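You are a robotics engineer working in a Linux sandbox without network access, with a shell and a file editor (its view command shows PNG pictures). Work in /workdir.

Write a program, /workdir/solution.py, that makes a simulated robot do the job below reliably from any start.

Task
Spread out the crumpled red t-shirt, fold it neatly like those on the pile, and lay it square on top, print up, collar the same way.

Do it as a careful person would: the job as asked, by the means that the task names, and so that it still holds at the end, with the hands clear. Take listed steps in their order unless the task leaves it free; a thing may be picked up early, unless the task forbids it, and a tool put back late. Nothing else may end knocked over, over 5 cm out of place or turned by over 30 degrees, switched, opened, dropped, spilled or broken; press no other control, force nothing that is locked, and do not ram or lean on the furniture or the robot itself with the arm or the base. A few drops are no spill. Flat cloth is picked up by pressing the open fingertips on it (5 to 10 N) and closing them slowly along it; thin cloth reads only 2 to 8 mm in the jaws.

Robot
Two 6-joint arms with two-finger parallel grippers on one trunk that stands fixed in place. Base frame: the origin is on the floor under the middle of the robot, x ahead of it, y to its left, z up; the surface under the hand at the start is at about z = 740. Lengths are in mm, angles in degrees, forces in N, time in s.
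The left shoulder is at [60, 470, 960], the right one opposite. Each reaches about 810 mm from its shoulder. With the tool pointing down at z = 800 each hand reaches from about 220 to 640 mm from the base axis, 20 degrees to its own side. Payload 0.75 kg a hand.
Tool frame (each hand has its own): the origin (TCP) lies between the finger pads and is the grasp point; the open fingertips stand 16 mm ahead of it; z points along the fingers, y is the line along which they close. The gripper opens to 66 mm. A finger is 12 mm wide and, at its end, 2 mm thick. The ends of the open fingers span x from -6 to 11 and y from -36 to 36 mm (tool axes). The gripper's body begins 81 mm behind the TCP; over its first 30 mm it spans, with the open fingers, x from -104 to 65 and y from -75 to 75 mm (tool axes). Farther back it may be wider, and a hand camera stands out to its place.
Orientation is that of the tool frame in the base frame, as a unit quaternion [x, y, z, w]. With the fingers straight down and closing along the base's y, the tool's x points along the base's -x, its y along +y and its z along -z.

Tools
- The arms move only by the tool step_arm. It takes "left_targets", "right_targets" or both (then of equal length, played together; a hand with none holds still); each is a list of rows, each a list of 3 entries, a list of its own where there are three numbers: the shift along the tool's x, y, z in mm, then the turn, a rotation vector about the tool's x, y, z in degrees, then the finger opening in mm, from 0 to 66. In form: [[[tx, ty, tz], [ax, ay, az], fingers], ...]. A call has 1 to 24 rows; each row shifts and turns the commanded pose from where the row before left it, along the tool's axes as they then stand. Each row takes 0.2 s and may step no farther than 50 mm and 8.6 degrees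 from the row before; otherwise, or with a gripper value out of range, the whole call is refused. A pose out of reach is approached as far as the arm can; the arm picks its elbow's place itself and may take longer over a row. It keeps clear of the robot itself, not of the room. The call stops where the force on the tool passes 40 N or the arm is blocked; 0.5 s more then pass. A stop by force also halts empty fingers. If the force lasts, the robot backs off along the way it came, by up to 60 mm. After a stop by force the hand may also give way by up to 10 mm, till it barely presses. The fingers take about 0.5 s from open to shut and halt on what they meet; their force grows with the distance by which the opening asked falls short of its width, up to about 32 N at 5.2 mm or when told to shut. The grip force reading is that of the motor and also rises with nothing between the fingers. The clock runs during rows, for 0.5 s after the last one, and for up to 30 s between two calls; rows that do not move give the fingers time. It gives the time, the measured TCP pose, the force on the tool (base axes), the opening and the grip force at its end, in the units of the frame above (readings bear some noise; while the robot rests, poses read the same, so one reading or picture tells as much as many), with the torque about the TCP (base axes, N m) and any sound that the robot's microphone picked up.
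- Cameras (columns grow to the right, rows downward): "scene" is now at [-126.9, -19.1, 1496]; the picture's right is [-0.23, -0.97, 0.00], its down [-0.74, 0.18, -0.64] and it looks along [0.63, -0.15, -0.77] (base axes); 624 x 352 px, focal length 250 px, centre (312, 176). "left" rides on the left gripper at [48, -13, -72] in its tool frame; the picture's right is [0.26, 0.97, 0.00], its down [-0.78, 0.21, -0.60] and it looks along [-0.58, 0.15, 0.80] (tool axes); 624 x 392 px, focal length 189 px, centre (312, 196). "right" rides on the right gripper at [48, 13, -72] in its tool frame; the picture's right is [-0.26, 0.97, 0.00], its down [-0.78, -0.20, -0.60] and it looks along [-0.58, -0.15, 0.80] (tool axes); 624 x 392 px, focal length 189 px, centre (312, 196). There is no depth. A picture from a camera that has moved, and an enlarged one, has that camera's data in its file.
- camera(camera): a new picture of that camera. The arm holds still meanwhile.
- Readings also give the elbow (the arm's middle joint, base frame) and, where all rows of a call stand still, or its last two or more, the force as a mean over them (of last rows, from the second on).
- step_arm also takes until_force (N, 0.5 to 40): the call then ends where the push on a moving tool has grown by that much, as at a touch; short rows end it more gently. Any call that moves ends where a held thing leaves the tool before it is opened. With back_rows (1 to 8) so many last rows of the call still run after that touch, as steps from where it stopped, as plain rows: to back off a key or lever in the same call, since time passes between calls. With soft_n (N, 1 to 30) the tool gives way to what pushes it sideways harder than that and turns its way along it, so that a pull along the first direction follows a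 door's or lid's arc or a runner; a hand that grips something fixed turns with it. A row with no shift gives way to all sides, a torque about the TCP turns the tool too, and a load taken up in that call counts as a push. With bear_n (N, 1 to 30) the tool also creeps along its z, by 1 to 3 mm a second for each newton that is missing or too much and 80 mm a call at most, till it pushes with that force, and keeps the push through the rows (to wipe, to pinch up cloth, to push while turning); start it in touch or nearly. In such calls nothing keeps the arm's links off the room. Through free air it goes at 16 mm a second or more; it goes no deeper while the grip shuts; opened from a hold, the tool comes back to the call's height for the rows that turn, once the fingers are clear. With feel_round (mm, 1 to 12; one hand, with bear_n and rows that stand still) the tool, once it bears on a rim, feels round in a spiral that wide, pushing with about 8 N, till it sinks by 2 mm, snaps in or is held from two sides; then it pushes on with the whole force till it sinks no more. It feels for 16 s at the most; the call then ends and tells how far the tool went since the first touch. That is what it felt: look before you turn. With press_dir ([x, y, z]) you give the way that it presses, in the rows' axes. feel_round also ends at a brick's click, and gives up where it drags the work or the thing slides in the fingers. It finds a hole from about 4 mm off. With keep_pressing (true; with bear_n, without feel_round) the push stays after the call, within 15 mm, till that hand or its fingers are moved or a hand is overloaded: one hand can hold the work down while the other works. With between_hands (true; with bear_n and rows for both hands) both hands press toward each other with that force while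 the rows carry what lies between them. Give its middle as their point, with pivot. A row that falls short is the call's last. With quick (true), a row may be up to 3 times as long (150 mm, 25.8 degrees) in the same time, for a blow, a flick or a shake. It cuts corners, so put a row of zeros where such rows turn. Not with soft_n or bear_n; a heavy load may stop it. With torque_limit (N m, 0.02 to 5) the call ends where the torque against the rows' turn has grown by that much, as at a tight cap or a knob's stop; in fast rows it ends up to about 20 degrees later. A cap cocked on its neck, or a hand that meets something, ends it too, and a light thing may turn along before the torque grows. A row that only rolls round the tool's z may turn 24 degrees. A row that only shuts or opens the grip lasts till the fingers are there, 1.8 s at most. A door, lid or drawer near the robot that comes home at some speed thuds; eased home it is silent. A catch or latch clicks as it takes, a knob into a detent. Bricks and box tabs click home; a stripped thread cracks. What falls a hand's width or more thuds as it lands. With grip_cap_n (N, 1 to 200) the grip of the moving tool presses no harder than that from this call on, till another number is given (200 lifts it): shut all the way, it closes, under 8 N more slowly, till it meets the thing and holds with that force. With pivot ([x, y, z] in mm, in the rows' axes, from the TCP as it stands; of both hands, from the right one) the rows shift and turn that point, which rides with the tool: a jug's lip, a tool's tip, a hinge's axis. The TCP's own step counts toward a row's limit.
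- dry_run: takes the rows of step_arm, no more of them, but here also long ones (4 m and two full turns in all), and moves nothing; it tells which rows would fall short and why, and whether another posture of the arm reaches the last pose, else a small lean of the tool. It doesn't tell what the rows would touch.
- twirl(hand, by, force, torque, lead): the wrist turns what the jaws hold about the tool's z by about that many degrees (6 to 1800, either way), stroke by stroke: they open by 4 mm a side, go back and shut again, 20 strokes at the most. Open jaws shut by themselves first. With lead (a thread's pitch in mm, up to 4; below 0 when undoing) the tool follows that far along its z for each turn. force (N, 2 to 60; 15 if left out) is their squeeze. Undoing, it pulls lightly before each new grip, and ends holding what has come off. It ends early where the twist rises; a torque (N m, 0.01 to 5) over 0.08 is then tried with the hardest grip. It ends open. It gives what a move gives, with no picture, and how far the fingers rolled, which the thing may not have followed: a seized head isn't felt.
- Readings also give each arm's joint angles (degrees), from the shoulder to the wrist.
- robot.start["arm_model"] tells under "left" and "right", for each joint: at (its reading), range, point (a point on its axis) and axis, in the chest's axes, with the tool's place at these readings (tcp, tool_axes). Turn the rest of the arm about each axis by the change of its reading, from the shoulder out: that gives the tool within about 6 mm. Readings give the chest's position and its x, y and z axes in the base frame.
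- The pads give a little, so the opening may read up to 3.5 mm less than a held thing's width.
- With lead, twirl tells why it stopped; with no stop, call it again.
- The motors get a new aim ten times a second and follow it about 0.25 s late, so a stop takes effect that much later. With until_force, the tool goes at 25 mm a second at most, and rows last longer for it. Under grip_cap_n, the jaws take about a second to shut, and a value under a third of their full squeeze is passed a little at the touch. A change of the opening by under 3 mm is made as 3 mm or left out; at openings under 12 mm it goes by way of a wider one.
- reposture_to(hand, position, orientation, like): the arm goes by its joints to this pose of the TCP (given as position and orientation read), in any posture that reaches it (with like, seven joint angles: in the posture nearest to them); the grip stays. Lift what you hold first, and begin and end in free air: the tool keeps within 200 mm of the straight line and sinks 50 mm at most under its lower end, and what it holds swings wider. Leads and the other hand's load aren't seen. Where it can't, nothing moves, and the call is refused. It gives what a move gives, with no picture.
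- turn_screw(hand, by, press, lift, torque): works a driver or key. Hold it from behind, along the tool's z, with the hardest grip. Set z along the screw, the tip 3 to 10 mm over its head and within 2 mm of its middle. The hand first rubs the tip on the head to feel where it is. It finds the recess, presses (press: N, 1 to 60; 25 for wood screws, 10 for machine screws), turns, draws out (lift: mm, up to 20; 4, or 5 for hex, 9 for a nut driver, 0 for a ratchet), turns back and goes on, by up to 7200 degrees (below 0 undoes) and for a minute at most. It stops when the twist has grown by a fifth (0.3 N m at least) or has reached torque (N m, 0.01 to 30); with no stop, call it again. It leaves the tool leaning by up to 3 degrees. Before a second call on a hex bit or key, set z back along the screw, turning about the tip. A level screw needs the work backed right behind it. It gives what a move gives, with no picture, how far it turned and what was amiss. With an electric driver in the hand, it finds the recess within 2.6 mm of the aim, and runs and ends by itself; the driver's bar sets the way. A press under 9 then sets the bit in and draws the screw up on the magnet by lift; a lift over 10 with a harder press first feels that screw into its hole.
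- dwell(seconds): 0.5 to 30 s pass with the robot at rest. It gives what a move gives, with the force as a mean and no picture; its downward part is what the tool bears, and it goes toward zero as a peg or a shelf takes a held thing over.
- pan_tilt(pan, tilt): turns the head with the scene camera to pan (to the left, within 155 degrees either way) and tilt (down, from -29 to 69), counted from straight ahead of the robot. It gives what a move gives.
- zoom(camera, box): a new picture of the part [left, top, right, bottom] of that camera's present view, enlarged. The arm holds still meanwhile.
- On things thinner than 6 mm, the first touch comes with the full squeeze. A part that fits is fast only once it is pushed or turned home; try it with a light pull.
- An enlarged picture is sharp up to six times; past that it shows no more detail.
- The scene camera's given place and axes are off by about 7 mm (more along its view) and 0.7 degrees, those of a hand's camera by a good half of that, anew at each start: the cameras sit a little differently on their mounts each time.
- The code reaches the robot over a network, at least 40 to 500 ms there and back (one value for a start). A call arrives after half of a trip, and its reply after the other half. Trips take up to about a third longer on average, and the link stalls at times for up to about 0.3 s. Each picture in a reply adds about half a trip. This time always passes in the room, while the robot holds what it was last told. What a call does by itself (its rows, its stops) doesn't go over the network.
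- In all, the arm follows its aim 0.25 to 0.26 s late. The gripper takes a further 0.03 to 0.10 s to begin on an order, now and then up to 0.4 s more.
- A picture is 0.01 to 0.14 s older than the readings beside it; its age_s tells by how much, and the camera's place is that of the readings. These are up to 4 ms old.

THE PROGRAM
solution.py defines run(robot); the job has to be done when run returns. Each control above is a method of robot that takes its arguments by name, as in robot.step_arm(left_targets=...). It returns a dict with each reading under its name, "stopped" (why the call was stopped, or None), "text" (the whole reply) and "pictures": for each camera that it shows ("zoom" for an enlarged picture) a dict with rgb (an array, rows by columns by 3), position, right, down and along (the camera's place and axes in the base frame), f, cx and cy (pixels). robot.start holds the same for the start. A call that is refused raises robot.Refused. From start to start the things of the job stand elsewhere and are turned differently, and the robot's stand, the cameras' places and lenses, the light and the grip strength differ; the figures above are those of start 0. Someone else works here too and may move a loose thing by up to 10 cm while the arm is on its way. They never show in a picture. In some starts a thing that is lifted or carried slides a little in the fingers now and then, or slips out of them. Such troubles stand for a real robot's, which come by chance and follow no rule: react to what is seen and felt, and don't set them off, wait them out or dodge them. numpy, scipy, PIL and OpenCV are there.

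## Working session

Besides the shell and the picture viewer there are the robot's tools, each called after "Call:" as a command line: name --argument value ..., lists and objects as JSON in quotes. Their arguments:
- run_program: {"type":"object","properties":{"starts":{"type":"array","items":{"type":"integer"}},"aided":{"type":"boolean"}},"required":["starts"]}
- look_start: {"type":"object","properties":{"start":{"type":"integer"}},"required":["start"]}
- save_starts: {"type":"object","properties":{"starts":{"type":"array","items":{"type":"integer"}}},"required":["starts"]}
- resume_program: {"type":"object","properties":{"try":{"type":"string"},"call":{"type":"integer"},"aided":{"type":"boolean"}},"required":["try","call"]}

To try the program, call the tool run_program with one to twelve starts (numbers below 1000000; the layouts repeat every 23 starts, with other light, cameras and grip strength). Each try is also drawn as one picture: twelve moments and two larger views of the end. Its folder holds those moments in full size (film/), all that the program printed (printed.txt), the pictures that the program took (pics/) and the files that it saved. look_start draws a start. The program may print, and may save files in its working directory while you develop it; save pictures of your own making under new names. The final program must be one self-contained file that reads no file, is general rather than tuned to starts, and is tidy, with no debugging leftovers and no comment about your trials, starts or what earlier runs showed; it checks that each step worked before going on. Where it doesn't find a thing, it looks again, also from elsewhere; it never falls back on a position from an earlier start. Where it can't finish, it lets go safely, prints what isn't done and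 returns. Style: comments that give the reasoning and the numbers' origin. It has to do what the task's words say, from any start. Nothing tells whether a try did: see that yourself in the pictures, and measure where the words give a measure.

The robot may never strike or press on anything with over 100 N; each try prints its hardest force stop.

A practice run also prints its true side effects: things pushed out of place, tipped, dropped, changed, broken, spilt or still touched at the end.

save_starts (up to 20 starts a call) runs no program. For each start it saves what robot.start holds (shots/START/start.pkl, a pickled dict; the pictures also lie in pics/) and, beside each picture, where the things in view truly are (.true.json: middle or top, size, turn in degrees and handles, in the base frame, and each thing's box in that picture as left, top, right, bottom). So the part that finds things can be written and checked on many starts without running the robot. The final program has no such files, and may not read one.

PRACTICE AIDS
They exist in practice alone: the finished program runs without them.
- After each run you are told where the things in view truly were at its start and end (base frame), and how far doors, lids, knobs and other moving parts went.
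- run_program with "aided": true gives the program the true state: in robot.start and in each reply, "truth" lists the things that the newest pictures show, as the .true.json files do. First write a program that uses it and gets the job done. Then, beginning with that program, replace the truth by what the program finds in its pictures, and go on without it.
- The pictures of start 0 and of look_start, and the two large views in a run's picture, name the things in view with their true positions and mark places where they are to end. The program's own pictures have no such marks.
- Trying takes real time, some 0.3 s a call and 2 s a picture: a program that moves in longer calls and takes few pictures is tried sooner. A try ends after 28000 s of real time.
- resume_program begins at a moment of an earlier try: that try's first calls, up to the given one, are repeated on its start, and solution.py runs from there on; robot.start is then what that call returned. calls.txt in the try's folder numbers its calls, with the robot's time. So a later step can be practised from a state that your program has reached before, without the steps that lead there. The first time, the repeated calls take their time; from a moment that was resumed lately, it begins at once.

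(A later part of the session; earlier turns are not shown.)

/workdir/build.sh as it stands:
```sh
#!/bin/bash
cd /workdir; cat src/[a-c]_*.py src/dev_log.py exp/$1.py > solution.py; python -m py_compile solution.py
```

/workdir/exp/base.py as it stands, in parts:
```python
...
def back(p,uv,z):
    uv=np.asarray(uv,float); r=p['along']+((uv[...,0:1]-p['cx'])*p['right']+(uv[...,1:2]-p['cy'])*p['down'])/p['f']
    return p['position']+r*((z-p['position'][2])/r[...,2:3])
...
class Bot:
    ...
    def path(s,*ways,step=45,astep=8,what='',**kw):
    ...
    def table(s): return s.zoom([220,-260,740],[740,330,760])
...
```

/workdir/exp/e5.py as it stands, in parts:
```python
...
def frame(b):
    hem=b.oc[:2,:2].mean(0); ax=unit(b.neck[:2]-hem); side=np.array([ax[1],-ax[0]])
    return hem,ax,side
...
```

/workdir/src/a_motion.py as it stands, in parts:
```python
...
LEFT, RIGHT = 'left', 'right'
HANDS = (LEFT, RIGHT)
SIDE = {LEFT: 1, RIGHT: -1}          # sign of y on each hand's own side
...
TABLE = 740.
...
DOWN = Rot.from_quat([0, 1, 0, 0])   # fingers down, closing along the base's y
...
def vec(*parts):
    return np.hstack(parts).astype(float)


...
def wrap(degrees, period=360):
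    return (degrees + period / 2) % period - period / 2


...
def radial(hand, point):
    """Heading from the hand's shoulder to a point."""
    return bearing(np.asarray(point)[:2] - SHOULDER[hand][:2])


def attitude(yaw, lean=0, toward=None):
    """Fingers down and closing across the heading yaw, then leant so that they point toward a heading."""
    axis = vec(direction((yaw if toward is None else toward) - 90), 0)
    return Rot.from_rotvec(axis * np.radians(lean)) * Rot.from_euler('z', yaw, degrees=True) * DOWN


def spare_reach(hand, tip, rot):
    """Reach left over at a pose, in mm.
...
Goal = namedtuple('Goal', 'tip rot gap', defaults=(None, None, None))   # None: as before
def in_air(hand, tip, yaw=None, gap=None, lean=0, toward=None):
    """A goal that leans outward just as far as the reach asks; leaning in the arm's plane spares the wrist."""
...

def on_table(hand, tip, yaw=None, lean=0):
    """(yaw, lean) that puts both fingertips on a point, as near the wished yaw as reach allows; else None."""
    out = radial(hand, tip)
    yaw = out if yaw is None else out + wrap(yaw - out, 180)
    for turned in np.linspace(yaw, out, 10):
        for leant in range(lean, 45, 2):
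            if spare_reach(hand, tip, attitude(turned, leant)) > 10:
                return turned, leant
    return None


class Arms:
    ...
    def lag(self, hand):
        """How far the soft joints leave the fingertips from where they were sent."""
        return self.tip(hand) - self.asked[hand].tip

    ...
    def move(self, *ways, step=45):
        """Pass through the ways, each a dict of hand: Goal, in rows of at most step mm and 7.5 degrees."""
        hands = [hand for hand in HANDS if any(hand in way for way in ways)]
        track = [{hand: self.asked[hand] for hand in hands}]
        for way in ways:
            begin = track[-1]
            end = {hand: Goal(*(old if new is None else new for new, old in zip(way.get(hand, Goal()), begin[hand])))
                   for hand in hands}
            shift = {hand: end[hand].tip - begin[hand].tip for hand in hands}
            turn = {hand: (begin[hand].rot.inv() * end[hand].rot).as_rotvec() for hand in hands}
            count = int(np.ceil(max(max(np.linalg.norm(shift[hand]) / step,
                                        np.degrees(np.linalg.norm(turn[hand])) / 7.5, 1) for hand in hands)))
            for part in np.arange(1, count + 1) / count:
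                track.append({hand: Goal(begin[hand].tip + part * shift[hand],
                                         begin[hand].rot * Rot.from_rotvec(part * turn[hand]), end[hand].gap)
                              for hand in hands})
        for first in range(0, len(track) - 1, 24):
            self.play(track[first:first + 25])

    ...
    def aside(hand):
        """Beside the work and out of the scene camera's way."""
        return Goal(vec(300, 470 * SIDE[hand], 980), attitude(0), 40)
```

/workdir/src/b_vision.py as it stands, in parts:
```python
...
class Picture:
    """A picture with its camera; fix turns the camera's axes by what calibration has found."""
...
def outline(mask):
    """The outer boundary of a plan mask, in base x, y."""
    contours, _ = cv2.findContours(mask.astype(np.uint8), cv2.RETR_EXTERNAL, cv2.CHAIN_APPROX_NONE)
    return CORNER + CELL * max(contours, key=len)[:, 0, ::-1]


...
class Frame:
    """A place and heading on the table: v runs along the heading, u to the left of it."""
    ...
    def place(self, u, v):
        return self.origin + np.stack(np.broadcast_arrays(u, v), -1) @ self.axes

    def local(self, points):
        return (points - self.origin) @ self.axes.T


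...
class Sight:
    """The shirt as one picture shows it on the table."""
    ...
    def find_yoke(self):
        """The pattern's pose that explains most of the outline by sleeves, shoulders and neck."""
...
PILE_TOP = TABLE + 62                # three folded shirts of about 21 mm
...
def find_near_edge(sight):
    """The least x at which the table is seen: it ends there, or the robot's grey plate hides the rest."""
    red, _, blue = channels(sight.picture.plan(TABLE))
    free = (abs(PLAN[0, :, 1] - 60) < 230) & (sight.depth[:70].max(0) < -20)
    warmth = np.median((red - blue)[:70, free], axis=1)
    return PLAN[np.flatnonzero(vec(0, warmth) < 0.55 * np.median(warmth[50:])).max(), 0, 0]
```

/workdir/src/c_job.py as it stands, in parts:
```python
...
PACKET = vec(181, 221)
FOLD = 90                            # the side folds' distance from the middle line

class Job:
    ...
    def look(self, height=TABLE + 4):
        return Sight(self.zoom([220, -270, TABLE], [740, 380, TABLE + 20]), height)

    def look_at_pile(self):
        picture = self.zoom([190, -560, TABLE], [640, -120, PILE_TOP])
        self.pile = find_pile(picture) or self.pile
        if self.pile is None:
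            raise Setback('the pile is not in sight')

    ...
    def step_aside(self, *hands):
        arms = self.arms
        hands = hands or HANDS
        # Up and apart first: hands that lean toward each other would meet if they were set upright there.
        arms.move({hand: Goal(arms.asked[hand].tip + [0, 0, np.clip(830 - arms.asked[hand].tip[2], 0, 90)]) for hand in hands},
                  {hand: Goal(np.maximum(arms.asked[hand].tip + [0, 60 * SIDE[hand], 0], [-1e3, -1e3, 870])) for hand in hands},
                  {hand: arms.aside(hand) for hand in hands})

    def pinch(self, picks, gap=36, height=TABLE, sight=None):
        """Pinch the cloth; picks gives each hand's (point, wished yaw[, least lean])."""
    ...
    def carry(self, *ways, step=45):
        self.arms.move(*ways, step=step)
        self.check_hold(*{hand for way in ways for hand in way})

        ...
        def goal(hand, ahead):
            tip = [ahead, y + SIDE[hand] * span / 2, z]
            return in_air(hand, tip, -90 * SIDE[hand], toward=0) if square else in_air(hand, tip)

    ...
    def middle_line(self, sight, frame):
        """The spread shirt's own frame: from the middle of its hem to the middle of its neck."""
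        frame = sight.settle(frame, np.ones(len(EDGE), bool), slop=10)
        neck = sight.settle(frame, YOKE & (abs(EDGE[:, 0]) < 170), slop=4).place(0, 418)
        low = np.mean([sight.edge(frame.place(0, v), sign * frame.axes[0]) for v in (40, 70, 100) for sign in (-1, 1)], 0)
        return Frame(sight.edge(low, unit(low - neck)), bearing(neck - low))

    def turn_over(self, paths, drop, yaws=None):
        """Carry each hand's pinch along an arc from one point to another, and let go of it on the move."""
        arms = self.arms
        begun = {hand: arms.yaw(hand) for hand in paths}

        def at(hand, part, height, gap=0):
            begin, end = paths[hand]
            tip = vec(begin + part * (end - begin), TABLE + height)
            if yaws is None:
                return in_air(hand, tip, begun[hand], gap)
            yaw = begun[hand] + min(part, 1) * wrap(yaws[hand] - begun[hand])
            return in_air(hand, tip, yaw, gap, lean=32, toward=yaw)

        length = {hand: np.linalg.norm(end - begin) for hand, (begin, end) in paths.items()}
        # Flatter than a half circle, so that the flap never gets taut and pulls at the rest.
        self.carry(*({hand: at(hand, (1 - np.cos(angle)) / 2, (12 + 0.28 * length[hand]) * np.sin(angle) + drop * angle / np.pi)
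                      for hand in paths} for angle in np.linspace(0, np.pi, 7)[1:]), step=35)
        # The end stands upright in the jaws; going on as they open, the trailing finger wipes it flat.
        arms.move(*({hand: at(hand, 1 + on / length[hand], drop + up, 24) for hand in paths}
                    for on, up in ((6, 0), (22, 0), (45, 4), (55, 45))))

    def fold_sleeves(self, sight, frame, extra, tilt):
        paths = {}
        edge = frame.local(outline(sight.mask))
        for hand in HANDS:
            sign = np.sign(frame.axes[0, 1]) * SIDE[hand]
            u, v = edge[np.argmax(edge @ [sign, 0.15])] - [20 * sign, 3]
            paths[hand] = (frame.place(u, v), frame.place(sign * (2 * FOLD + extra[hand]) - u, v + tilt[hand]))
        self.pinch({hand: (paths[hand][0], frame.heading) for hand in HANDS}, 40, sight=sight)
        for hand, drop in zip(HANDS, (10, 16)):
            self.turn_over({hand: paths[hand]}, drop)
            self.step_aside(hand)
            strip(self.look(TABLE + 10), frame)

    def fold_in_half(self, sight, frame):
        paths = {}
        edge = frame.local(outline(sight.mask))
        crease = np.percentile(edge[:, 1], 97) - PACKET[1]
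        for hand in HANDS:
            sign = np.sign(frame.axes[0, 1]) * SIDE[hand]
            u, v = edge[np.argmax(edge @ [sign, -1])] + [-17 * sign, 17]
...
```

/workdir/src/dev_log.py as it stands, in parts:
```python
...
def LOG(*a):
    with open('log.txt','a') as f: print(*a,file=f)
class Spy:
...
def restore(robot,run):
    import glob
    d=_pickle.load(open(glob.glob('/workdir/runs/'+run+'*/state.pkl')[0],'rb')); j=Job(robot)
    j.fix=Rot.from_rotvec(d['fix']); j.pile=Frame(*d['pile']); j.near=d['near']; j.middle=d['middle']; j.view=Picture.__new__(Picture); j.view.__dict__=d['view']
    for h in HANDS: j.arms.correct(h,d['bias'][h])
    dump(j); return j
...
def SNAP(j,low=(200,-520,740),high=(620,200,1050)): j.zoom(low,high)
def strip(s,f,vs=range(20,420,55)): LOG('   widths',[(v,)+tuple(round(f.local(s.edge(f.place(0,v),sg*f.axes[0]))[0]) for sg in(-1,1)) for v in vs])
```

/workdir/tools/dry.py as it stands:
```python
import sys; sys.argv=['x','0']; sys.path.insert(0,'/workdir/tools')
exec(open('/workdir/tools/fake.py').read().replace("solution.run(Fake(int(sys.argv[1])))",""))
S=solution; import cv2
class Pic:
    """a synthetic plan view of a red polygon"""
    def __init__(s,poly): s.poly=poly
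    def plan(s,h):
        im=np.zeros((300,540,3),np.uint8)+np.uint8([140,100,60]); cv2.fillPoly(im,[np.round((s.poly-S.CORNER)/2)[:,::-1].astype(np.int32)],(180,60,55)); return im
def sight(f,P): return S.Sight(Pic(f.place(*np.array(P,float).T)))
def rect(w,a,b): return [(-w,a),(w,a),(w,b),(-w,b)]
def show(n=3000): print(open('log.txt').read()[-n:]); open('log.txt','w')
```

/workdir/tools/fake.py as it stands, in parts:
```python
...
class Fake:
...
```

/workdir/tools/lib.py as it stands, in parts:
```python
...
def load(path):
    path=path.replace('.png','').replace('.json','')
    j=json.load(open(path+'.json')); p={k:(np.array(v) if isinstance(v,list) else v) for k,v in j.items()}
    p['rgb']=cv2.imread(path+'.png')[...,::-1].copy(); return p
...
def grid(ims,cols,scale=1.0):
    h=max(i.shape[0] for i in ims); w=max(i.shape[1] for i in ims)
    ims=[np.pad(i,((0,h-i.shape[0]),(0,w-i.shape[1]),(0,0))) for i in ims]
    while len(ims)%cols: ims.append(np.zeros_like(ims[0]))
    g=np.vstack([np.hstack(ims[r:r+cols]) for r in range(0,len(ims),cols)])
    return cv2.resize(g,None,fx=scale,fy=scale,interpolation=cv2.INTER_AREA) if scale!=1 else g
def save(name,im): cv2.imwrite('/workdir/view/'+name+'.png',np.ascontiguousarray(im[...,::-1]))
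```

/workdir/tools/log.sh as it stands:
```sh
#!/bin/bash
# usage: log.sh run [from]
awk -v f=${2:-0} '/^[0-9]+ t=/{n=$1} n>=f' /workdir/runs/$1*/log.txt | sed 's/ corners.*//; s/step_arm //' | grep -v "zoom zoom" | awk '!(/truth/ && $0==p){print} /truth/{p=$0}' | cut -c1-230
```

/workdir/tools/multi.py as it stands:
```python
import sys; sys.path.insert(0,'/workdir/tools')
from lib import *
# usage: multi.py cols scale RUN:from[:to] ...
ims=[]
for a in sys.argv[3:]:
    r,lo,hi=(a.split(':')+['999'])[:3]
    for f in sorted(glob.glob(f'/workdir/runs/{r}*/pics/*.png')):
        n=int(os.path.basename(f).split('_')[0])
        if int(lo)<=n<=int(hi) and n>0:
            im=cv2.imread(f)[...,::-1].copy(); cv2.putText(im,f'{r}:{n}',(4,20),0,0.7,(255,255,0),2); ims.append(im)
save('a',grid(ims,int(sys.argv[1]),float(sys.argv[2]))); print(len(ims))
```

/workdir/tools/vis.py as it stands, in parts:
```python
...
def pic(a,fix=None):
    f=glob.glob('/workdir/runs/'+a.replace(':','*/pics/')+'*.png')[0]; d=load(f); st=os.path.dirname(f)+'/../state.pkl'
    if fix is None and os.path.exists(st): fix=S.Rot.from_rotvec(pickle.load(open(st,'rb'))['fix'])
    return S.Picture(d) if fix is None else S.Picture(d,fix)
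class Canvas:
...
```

```bash
cd /workdir; tools/log.sh 021 | cut -c1-200 | grep -v "^ *truth" | tail -42; python tools/multi.py 4 0.6 021:4
```

```text
1 t=1.4 real=3 pan_tilt turn_head<_run_code
2 t= real=2 camera turn_head<_run_code
3 t=4.4 real=7 step_aside<_run_code | l [300, 467, 978] F[8, 0, 2] gap 40.0/0 | r [300, -467, 978] F[7, 0, 2] gap 40.0/0
5 t=9.1 real=10 push<_run_code | r [372, -492, 774] F[2, -2, 3] gap 66.0/0
6 t=10.2 real=3 push<_run_code | r [367, -493, 749] F[1, -1, 4] gap 66.0/0
7 t=13.8 real=17 push<_run_code | r [346, -353, 745] F[6, -2, -7] gap 66.0/0
8 t=15.9 real=7 push<_run_code | r [344, -392, 892] F[0, 1, -5] gap 66.0/0
9 t=19.8 real=8 step_aside<push | r [298, -469, 977] F[-3, 0, -5] gap 40.0/0
11 t=24.4 real=7 push<_run_code | r [338, -117, 775] F[2, 3, 2] gap 66.0/0
12 t=25.5 real=3 push<_run_code | r [336, -118, 751] F[2, 2, 2] gap 66.0/0
13 t=29.3 real=30 push<_run_code | r [345, -274, 743] F[4, 8, -4] gap 66.0/0
14 t=31.4 real=7 push<_run_code | r [340, -239, 888] F[0, 0, -5] gap 66.0/0
15 t=35.1 real=8 step_aside<push | r [298, -469, 976] F[0, 1, -5] gap 40.0/0
10
```

View /workdir/view/a.png

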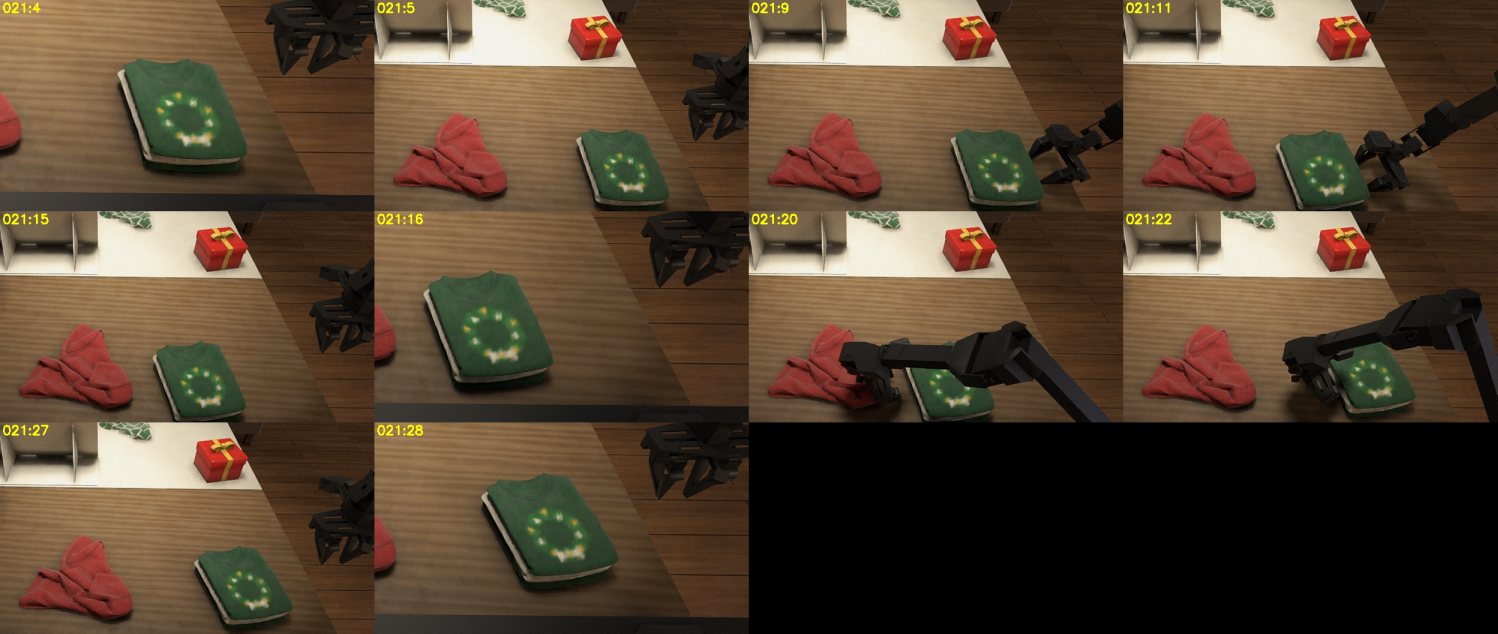

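```bash
cd /workdir
python - <<'E'
s=open('/workdir/src/c_job.py').read()
a=s.index("    def turn_over(")
s=s[:a]+'''    def turn_over(self, paths, drop, yaws=None):
        """Carry each hand's pinch along an arc from one point to another, ending drop above the table."""
        begun = {hand: self.arms.yaw(hand) for hand in paths}

        def at(hand, angle):
            (begin, end), part = paths[hand], (1 - np.cos(angle)) / 2
            # Flatter than a half circle, so that the flap never gets taut and pulls at the rest.
            height = (12 + 0.28 * np.linalg.norm(end - begin)) * np.sin(angle) + drop * angle / np.pi
            tip = vec(begin + part * (end - begin), TABLE + height)
            if yaws is None:
                return in_air(hand, tip, begun[hand])
            yaw = begun[hand] + part * wrap(yaws[hand] - begun[hand])
            return in_air(hand, tip, yaw, lean=32, toward=yaw)

        self.carry(*({hand: at(hand, angle) for hand in paths} for angle in np.linspace(0, np.pi, 7)[1:]), step=35)

    def wipe_off(self, hands, way, length=55):
        """Let go on the move: the cloth's end stands upright in the jaws, and the trailing finger lays it flat."""
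        tips = {hand: self.arms.asked[hand].tip for hand in hands}
        self.arms.move(*({hand: Goal(tips[hand] + vec(part * length * way, up), gap=24) for hand in hands}
                         for part, up in ((0.05, 0), (0.2, 0), (0.55, 0), (1, 0), (1.1, 40))))

    def fold_sleeves(self, sight, frame):
        signs = {hand: np.sign(frame.axes[0, 1]) * SIDE[hand] for hand in HANDS}
        edge = frame.local(outline(sight.mask))
        tips = {hand: edge[np.argmax(edge @ [signs[hand], 0.15])] - [20 * signs[hand], 3] for hand in HANDS}
        self.pinch({hand: (frame.place(*tips[hand]), frame.heading) for hand in HANDS}, 40, sight=sight)
        for hand, drop in zip(HANDS, (6, 12)):
            (u, v), outward = tips[hand], signs[hand] * frame.axes[0]
            self.turn_over({hand: (frame.place(u, v), frame.place(signs[hand] * (2 * FOLD + 45) - u, v + 24))}, drop + 14)
            sight = self.look(TABLE + 8)
            fold = np.median([(sight.edge(frame.place(0, each), outward) - frame.origin) @ outward for each in range(330, 385, 10)])
            more = np.clip(2 * (fold - FOLD), 0, 70)
            LOG('fold at', fold, 'more', more)
            self.carry({hand: Goal(self.arms.asked[hand].tip + vec(-more * outward + 4 * frame.axes[1], -14))}, step=25)
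            SNAP(self,(220,-270,740),(740,380,760))
            self.wipe_off([hand], -outward)
            self.step_aside(hand)
            strip(self.look(TABLE + 10), frame)

    def fold_in_half(self, sight, frame):
        paths = {}
        edge = frame.local(outline(sight.mask))
        crease = np.percentile(edge[:, 1], 97) - PACKET[1]
        for hand in HANDS:
            sign = np.sign(frame.axes[0, 1]) * SIDE[hand]
            u, v = edge[np.argmax(edge @ [sign, -1])] + [-17 * sign, 17]
            while not on_table(hand, vec(frame.place(u, v), TABLE)) and v < 80:
                v += 2
            paths[hand] = (frame.place(u, v), frame.place(sign * min(abs(u), FOLD - 10), 2 * crease - v + 5))
        self.pinch({hand: (paths[hand][0],) for hand in HANDS}, 44, sight=sight)
        self.turn_over(paths, 20, {hand: frame.heading + 180 - 105 * SIDE[hand] for hand in HANDS})
        self.wipe_off(HANDS, frame.axes[1], 40)
        self.step_aside()

    def slide_pile(self, goal):
        """Push the pile sideways to a frame with both open fingers, low on its bottom shirt."""
        arms, pile = self.arms, self.pile
        sign = np.sign(pile.local(goal.origin)[0])

        def at(frame, clear, z):
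            return Goal(vec(frame.place(-sign * (95 + clear), 0), z), attitude(frame.heading + 90 * sign, 35), 66)

        arms.move({RIGHT: at(pile, 28, 900)}, {RIGHT: at(pile, 28, TABLE + 32)})
        z = TABLE + 9 - arms.lag(RIGHT)[2]
        arms.move({RIGHT: at(pile, 28, z)}, {RIGHT: at(pile, 0, z + 6)}, {RIGHT: at(goal, 0, z + 8)},
                  {RIGHT: at(goal, 0, z + 8)}, {RIGHT: at(goal, 25, z + 16)}, step=16)
        arms.move({RIGHT: at(goal, 35, 900)}, {RIGHT: arms.aside(RIGHT)})

    def lay_on_pile(self, sight, frame):
        edge = frame.local(outline(sight.mask))
        crease = np.percentile(edge[:, 1], 10)
        across, points = {}, {}
        for hand in HANDS:
            sign = np.sign(frame.axes[0, 1]) * SIDE[hand]
            side = np.median([frame.local(sight.edge(frame.place(0, crease + v), sign * frame.axes[0]))[0] for v in range(20, 70, 10)])
            across[hand] = side - 20 * sign
            points[hand] = sight.edge(frame.place(across[hand], crease + 80), -frame.axes[1]) + 20 * frame.axes[1]
        leans = {LEFT: 40, RIGHT: 14}
        self.pinch({hand: (points[hand], frame.heading + 90, leans[hand]) for hand in HANDS}, 44, sight=sight)
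        span = abs(across[LEFT] - across[RIGHT])

        def at(place, v, z):
            """Both hands abreast over a frame that heads away from the robot."""
            return {hand: in_air(hand, vec(place.place(SIDE[hand] * span / 2, v), z), place.heading - 90 * SIDE[hand],
                                 lean=leans[hand], toward=place.heading - 75 * SIDE[hand]) for hand in HANDS}

        here, pile = Frame((points[LEFT] + points[RIGHT]) / 2, frame.heading + 180), self.pile
        self.carry(at(here, -20, TABLE + 60), at(here, -70, TABLE + 170), at(here, -110, TABLE + 290))
        SNAP(self)
        self.carry(at(pile, 125, PILE_TOP + 230), at(pile, 125, PILE_TOP + 185))
        SNAP(self)
        self.carry(at(pile, 65, PILE_TOP + 155), at(pile, -35, PILE_TOP + 62), at(pile, -92, PILE_TOP + 10), step=30)
        SNAP(self)
        self.wipe_off(HANDS, -pile.axes[1], 25)
        self.step_aside()
'''
s=s.replace("FOLD = 90  ","FOLD = 88  ")
open('/workdir/src/c_job.py','w').write(s)
E
cat > exp/j4.py <<'E'
def run(robot):
    robot=Spy(robot); j=restore(robot,'014_start0'); a=j.arms
    try:
        s=j.look(); f=j.middle_line(s,s.find_yoke()); LOG('frame',f.origin,f.heading)
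        j.fold_sleeves(s,f)
        s=j.look(TABLE+10)
        j.fold_in_half(s,f)
        j.slide_pile(Frame([370,-250],0)); j.look_at_pile(); LOG('pile',j.pile.origin,j.pile.heading)
        s=j.look(TABLE+15); strip(s,f,range(200,420,35))
        j.lay_on_pile(s,f)
        j.look_at_pile()
    except Setback as e: print(e)
E
./build.sh j4; cat > /tmp/f.py <<'E'
exec(open('/workdir/tools/dry.py').read())
j=S.restore(S.Spy(Fake(0)),'014_start0'); j.step_aside(); f=S.Frame([645,36],-176.6)
s=sight(f,S.PATTERN); j.look=lambda *a:s
j.fold_sleeves(s,f)
s=sight(f,rect(91,0,410)); j.fold_in_half(s,f); j.slide_pile(S.Frame([370,-250],0)); j.pile=S.Frame([370,-250],0)
s=sight(f,rect(91,190,410)); j.lay_on_pile(s,f); show(5000)
E
python /tmp/f.py | grep -v "zoom\|widths" | cut -c1-150 | sed 's/F\[[^]]*\]//g; s/real=0 step_arm//'| tail -20
```

```text
13 t=23.7  wipe_off<fold_sleeves | r [292, 160, 792]  gap 24.0/0
14 t=27.6  step_aside<fold_sleeves | r [301, -470, 980]  gap 40.0/0
15 t=31.3  pinch<fold_in_half | l [622, 108, 785]  gap 44.0/0 | r [631, -36, 785]  gap 44.0/0
16 t=32.4  pinch<fold_in_half | l [622, 108, 738]  gap 44.0/0 | r [631, -36, 738]  gap 44.0/0
17 t=33.7  pinch<fold_in_half | l [622, 108, 732]  gap 2.3/0 | r [631, -36, 732]  gap 2.3/0
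18 t=37.6  carry<turn_over | l [276, 87, 760]  gap 2.3/0 | r [286, -57, 760]  gap 2.3/0
19 t=39.3  wipe_off<fold_in_half | l [232, 85, 800]  gap 24.0/0 | r [242, -59, 800]  gap 24.0/0
20 t=43.6  step_aside<fold_in_half | l [300, 470, 980]  gap 40.0/0 | r [301, -470, 980]  gap 40.0/0
21 t=47.7  slide_pile | r [385, -512, 772]  gap 66.0/0
22 t=51.6  slide_pile | r [371, -370, 765]  gap 66.0/0
23 t=55.7  slide_pile | r [301, -470, 980]  gap 40.0/0
24 t=59.4  pinch<lay_on_pile | l [432, 95, 785]  gap 44.0/0 | r [440, -48, 785]  gap 44.0/0
25 t=60.5  pinch<lay_on_pile | l [432, 95, 738]  gap 44.0/0 | r [440, -48, 738]  gap 44.0/0
26 t=61.8  pinch<lay_on_pile | l [432, 95, 732]  gap 2.3/0 | r [440, -48, 732]  gap 2.3/0
27 t=64.1  carry<lay_on_pile | l [321, 89, 1030]  gap 2.3/0 | r [331, -55, 1030]  gap 2.3/0
29 t=66.6  carry<lay_on_pile | l [495, -178, 987]  gap 2.3/0 | r [496, -322, 987]  gap 2.3/0
31 t=69.5  carry<lay_on_pile | l [278, -178, 812]  gap 2.3/0 | r [279, -322, 812]  gap 2.3/0
33 t=71.2  wipe_off<lay_on_pile | l [250, -178, 852]  gap 24.0/0 | r [251, -322, 852]  gap 24.0/0
34 t=75.3  step_aside<lay_on_pile | l [300, 470, 980]  gap 40.0/0 | r [301, -470, 980]  gap 40.0/0
```

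```bash
cd /workdir; sed -i 's/180 - 105 \* SIDE/180 - 115 * SIDE/; s/frame.axes\[1\], 40)/frame.axes[1], 32)/' src/c_job.py; ./build.sh j4
```

```text
(no output)
```

Call:
resume_program --try "017_start0" --call 44 --aided true

```text
start 0: the program ran to its end; ended at 91 s after 11 calls; force stops 0; side effects: holiday tee is still touched; picture: runs/022_start0/film.png
truly, at the start (base frame, mm): small red t-shirt middle [394.0, 42.0, 753.0], its own corners (two of the hem, then the upper outer ends) [[438.0, 176.0, 757.0], [318.0, 35.0, 741.0], [571.0, 74.0, 744.0], [424.0, 3.0, 756.0]], the middle of its top edge [422.0, 15.0, 750.0], 35% lying open; folded green t-shirt middle [370.0, -381.0, 792.0], turned -90.0 degrees; folded cream t-shirt middle [378.0, -375.0, 771.0], turned -89.0 degrees; folded green t-shirt middle [370.0, -383.0, 750.0], turned -91.0 degrees
truly, at the end (base frame, mm): small red t-shirt middle [418.0, -3.0, 745.0], its own corners (two of the hem, then the upper outer ends) [[624.0, 101.0, 760.0], [641.0, -113.0, 741.0], [318.0, -223.0, 754.0], [326.0, -23.0, 754.0]], the middle of its top edge [235.0, 13.0, 742.0], 76% lying open; folded cream t-shirt middle [378.0, -375.0, 771.0], turned -89.0 degrees; folded green t-shirt middle [370.0, -383.0, 750.0], turned -91.0 degrees; folded green t-shirt middle [370.0, -381.0, 792.0], turned -90.0 degrees
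a move ended early: out of reach
```

```bash
cd /workdir; tools/log.sh 022 | cut -c1-200 | grep -v "^ *truth" | tail -50; python tools/multi.py 4 0.64 022:63
```

```text
frame [644.83407242  35.93690155] -176.3748414351775
2 t=75.8 real=6 pinch<fold_sleeves | l [339, 241, 797] F[1, -2, 3] gap 40.0/0 | r [346, -212, 798] F[2, 1, 4] gap 40.2/0
4 t=77.5 real=6 pinch<fold_sleeves | l [331, 237, 743] F[0, 2, 20] gap 40.3/1 | r [341, -208, 743] F[-1, -2, 16] gap 39.7/0
5 t=83.6 real=79 pinch<fold_sleeves | l [332, 235, 743] F[-3, 5, 21] gap 3.4/11 | r [341, -205, 742] F[-1, -2, 17] gap 1.7/32
6 t=86.7 real=31 carry<turn_over | l [331, 22, 765] F[-5, 10, 2] gap 3.1/10
fold at 100.00000000000006 more 24.000000000000114
8 t=88.2 real=9 carry<fold_sleeves | l [330, -3, 751] F[-6, 13, 2] gap 3.2/10
10 t=90.4 real=11 wipe_off<fold_sleeves | l [335, -64, 788] F[-6, 14, 2] gap 24.2/0
11 t=91.3 real=6 step_aside<fold_sleeves | l [333, -64, 817] F[-4, 7, 1] gap 24.2/0
    !! None ['left hand out of reach, approached as far as the arm can: row 1 (row 1: joint 2 at its end (1 is at the shoulder); short by 15.0 mm and 0.0 degrees)']
2
```

View /workdir/view/a.png

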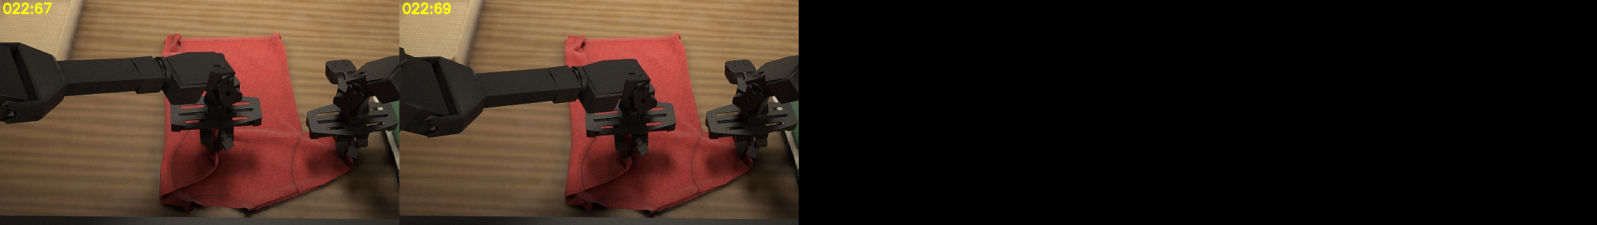

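```bash
cd /workdir; python - <<'E'
s=open('/workdir/src/a_motion.py').read()
s=s.replace('''def on_table(''','''def within_reach(hand, goal):
    """The goal, leant outward by as little as keeps the wrist in reach."""
    rots = [attitude(0, more, radial(hand, goal.tip)) * DOWN.inv() * goal.rot for more in range(0, 40, 2)]
    return goal._replace(rot=max(rots, key=lambda rot: min(spare_reach(hand, goal.tip, rot), 7)))


def on_table(''')
s=s.replace('''            shift = {hand: end[hand].tip''','''            end = {hand: within_reach(hand, end[hand]) for hand in hands}
            shift = {hand: end[hand].tip''')
open('/workdir/src/a_motion.py','w').write(s)
s=open('/workdir/src/c_job.py').read()
s=s.replace("            LOG('fold at', fold, 'more', more)\n","            LOG('fold at', fold, 'more', more); strip(sight,frame)\n")
open('/workdir/src/c_job.py','w').write(s)
E
./build.sh j4; python /tmp/f.py | grep reach
```

```text
(no output)
```

Call:
resume_program --try "017_start0" --call 44 --aided true

```text
start 0: the program ran to its end; ended at 159 s after 45 calls; force stops 0; side effects: tee pile was pushed out of place; picture: runs/023_start0/film.png
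truly, at the start (base frame, mm): small red t-shirt middle [394.0, 42.0, 753.0], its own corners (two of the hem, then the upper outer ends) [[438.0, 176.0, 757.0], [318.0, 35.0, 741.0], [571.0, 74.0, 744.0], [424.0, 3.0, 756.0]], the middle of its top edge [422.0, 15.0, 750.0], 35% lying open; folded green t-shirt middle [370.0, -381.0, 792.0], turned -90.0 degrees; folded cream t-shirt middle [378.0, -375.0, 771.0], turned -89.0 degrees; folded green t-shirt middle [370.0, -383.0, 750.0], turned -91.0 degrees
truly, at the end (base frame, mm): small red t-shirt middle [360.0, -248.0, 812.0], its own corners (two of the hem, then the upper outer ends) [[412.0, -116.0, 795.0], [408.0, -362.0, 768.0], [423.0, -220.0, 809.0], [428.0, -247.0, 822.0]], the middle of its top edge [479.0, -226.0, 797.0], 34% lying open; folded green t-shirt middle [361.0, -251.0, 792.0], turned -83.0 degrees; folded cream t-shirt middle [367.0, -240.0, 771.0], turned -82.0 degrees; folded green t-shirt middle [363.0, -245.0, 750.0], turned -85.0 degrees; low laundry basket middle [640.0, 470.0, 777.0], turned -87.0 degrees
```

```bash
cd /workdir; tools/log.sh 023 | cut -c1-200 | grep -v "^ *truth" | tail -50; python tools/multi.py 4 0.64 023:63
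```

```text
frame [644.80585573  35.60206685] -176.62517432368182
2 t=75.8 real=6 pinch<fold_sleeves | l [339, 240, 797] F[1, -2, 3] gap 40.0/0 | r [346, -212, 799] F[2, 1, 4] gap 40.2/0
4 t=77.5 real=6 pinch<fold_sleeves | l [331, 237, 743] F[0, 2, 26] gap 40.2/1 | r [342, -208, 743] F[-1, -3, 16] gap 39.7/0
5 t=83.6 real=57 pinch<fold_sleeves | l [333, 235, 743] F[-4, 5, 21] gap 3.5/11 | r [341, -205, 742] F[-3, -2, 17] gap 1.7/31
6 t=86.7 real=32 carry<turn_over | l [330, 24, 766] F[-6, 11, 2] gap 3.1/10
fold at 97.99999999999997 more 19.999999999999943
   widths [(20, -112, 153), (75, 0, 158), (130, 0, 159), (185, -102, 159), (240, -97, 164), (295, -96, 225), (350, -98, 233), (405, -54, 101)]
8 t=88.0 real=10 carry<fold_sleeves | l [328, 3, 752] F[-6, 11, 3] gap 3.1/10
10 t=90.1 real=18 wipe_off<fold_sleeves | l [333, -59, 788] F[-7, 16, 2] gap 24.1/0
11 t=93.6 real=29 step_aside<fold_sleeves | l [302, 469, 980] F[3, 0, -3] gap 40.1/0
   widths [(20, -110, 151), (75, -110, 158), (130, -103, 159), (185, -96, 160), (240, -91, 164), (295, -88, 225), (350, -92, 235), (405, -84, 114)]
13 t=97.1 real=24 carry<turn_over | r [310, 13, 772] F[-6, -10, 2] gap 1.7/32
fold at 122.50000000000003 more 69.00000000000006
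   widths [(20, -110, 125), (75, -110, 120), (130, -103, 0), (185, -96, 0), (240, -91, 116), (295, -88, 119), (350, -92, 124), (405, -83, 107)]
15 t=98.8 real=10 carry<fold_sleeves | r [305, 82, 755] F[-6, -16, 2] gap 1.7/33
17 t=100.9 real=13 wipe_off<fold_sleeves | r [298, 137, 765] F[2, 2, -5] gap 23.8/0
18 t=104.8 real=8 step_aside<fold_sleeves | r [301, -469, 982] F[1, 1, -5] gap 39.7/0
   widths [(20, -108, 111), (75, -110, 102), (130, -105, 91), (185, -104, 83), (240, -101, 82), (295, -104, 77), (350, -112, 76), (405, -93, 71)]
21 t=109.3 real=6 pinch<fold_in_half | l [634, 124, 802] F[2, -1, 3] gap 44.2/0 | r [629, -63, 799] F[-2, -1, 2] gap 43.7/0
23 t=111.0 real=5 pinch<fold_in_half | l [628, 115, 748] F[0, 1, 10] gap 44.0/0 | r [627, -55, 751] F[-9, -7, 11] gap 43.4/0
24 t=112.7 real=15 pinch<fold_in_half | l [625, 110, 748] F[2, -3, 8] gap 3.1/32 | r [623, -52, 751] F[-10, -6, 5] gap 2.5/32
25 t=116.8 real=36 carry<turn_over | l [269, 92, 769] F[2, -1, 3] gap 3.0/32 | r [289, -66, 772] F[2, 1, 4] gap 2.3/32
26 t=118.6 real=13 wipe_off<fold_in_half | l [231, 92, 793] F[4, -6, -5] gap 24.0/0 | r [250, -71, 793] F[5, 5, -4] gap 24.2/0
27 t=123.3 real=6 step_aside<fold_in_half | l [300, 469, 986] F[-6, 0, -4] gap 40.0/0 | r [298, -470, 986] F[-6, 1, -3] gap 40.3/0
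28 t=127.4 real=5 slide_pile<_run_code | r [392, -515, 784] F[2, -1, 3] gap 66.0/0
29 t=131.6 real=11 slide_pile<_run_code | r [376, -371, 755] F[6, 0, -7] gap 66.0/0
30 t=135.7 real=6 slide_pile<_run_code | r [299, -471, 981] F[-1, -1, -5] gap 40.0/0
pile [ 363.55135136 -258.90810811] 9.462322235107422
   widths [(200, -102, 62), (235, -105, 96), (270, -109, 102), (305, -113, 106), (340, -111, 114), (375, -109, 118), (410, -84, 70)]
33 t=140.1 real=5 pinch<lay_on_pile | l [434, 114, 794] F[-6, 4, 3] gap 44.0/0 | r [441, -58, 797] F[1, 0, 3] gap 44.0/0
35 t=141.8 real=6 pinch<lay_on_pile | l [432, 107, 749] F[-5, 6, 14] gap 44.2/1 | r [435, -52, 747] F[1, -1, 10] gap 44.2/0
36 t=143.3 real=16 pinch<lay_on_pile | l [430, 104, 749] F[-1, 1, 8] gap 5.4/32 | r [433, -50, 746] F[0, 1, 8] gap 3.8/32
37 t=145.7 real=17 carry<lay_on_pile | l [319, 104, 1018] F[2, -2, -5] gap 5.3/32 | r [326, -61, 1017] F[1, 1, -5] gap 3.7/32
39 t=148.3 real=17 carry<lay_on_pile | l [482, -153, 991] F[-12, 14, -2] gap 5.3/32 | r [502, -319, 1003] F[1, 1, 4] gap 3.6/31
41 t=151.6 real=75 carry<lay_on_pile | l [283, -192, 822] F[3, -3, 6] gap 5.3/32 | r [294, -355, 818] F[8, 2, -2] gap 3.6/31
43 t=154.2 real=43 wipe_off<lay_on_pile | l [250, -190, 820] F[2, -6, -5] gap 23.8/0 | r [260, -361, 853] F[0, 0, -6] gap 23.6/0
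44 t=158.3 real=31 step_aside<lay_on_pile | l [300, 469, 987] F[-6, 0, -3] gap 39.8/0 | r [299, -470, 985] F[-6, 1, -3] gap 39.6/0
15
```

View /workdir/view/a.png

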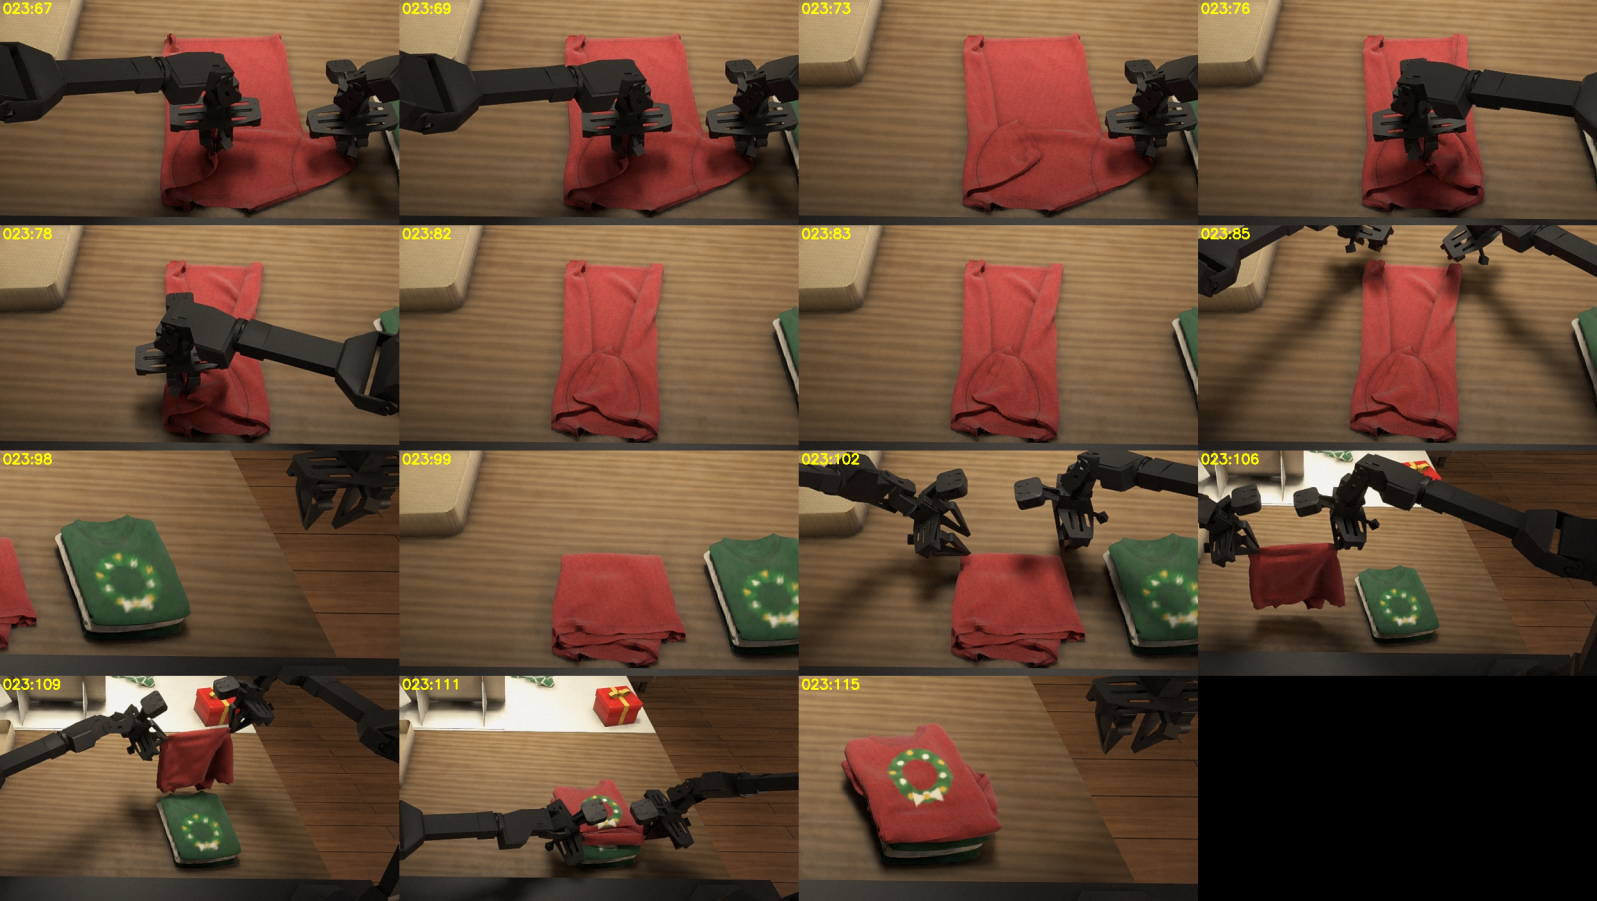

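```bash
cd /workdir
python - <<'E'
import sys; sys.path.insert(0,'tools')
from vis import *
a=Canvas(pic('023:082'),z=750,x0=200,x1=680,y0=-140,y1=190,k=.8).im
b=Canvas(pic('023:099'),z=755,x0=200,x1=680,y0=-140,y1=190,k=.8).im
c=Canvas(pic('023:115'),z=815,x0=200,x1=680,y0=-420,y1=-90,k=.8).im
save('a',np.hstack([a,b,c]))
E
tools/log.sh 023 | grep -A1 "step_aside\|wipe\|carry<lay" | grep truth | cut -c1-160
```

```text
     truth [[624, 102, 765], [641, -113, 741], [317, -226, 752], [326, -18, 754]] neck [235, 14, 742] open 0.76 top 773.0
     truth [[624, 99, 764], [627, -47, 758], [288, 92, 758], [330, 20, 759]] neck [232, 36, 742] open 0.53 top 772.0
     truth [[252, 92, 750], [266, -76, 742], [297, 90, 753], [332, 16, 758]] neck [234, 35, 742] open 0.31 top 777.0
     truth [[296, 124, 845], [294, -86, 866], [292, 61, 864], [323, 23, 874]] neck [332, 38, 806] open 0.11 top 1033.0
     truth [[466, -166, 813], [465, -338, 849], [469, -223, 833], [498, -242, 846]] neck [516, -239, 782] open 0.1 top 1017.0
     truth [[423, -123, 805], [409, -362, 776], [425, -223, 810], [428, -254, 823]] neck [481, -238, 794] open 0.31 top 837.0
     truth [[411, -116, 798], [408, -362, 769], [423, -220, 809], [427, -246, 823]] neck [478, -226, 798] open 0.34 top 836.0
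     truth [[412, -116, 795], [408, -362, 768], [423, -220, 809], [428, -247, 822]] neck [479, -226, 797] open 0.34 top 835.0
```

View /workdir/view/a.png

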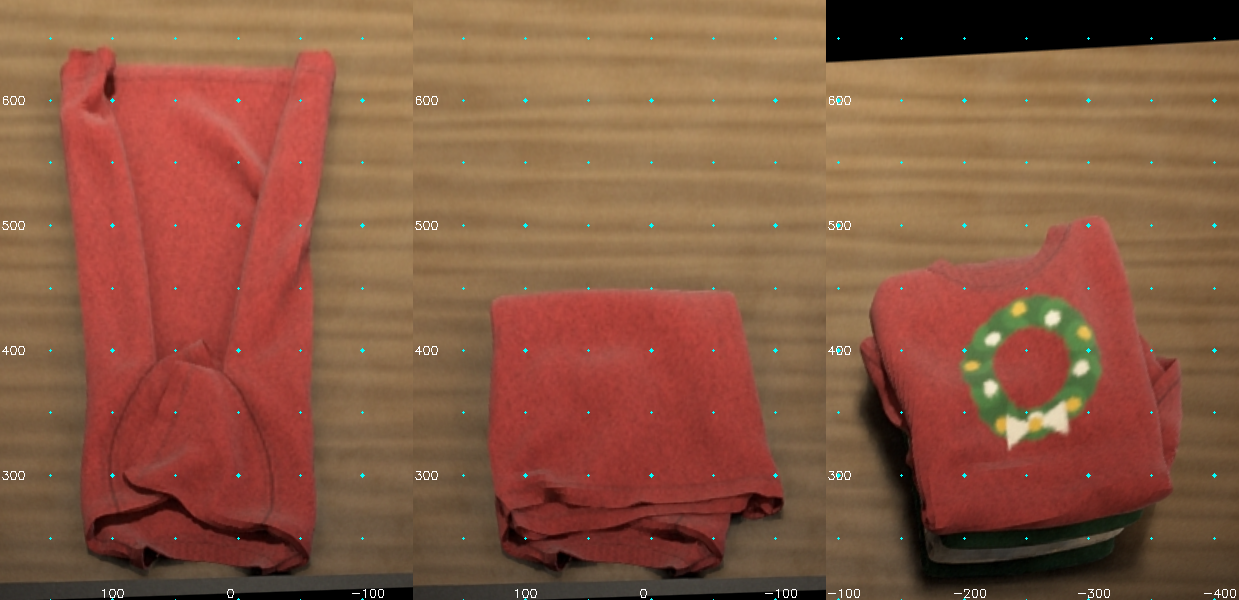

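```bash
cd /workdir; python - <<'E'
import sys; sys.path.insert(0,'tools')
from vis import *
ims=[]
for i in (7,20,16,2):
    d=pickle.load(open(f'shots/{i}/start.pkl','rb'))['pictures']['scene']; p=S.Picture(d)
    ims.append(Canvas(p,z=740,x0=150,x1=800,y0=-620,y1=560,k=1.5,label=str(i)).im); print(i,S.find_near_edge(S.Sight(p)))
save('a',grid(ims,2))
E
```

```text
7 264.0
20 276.0
16 228.0
2 222.0
```

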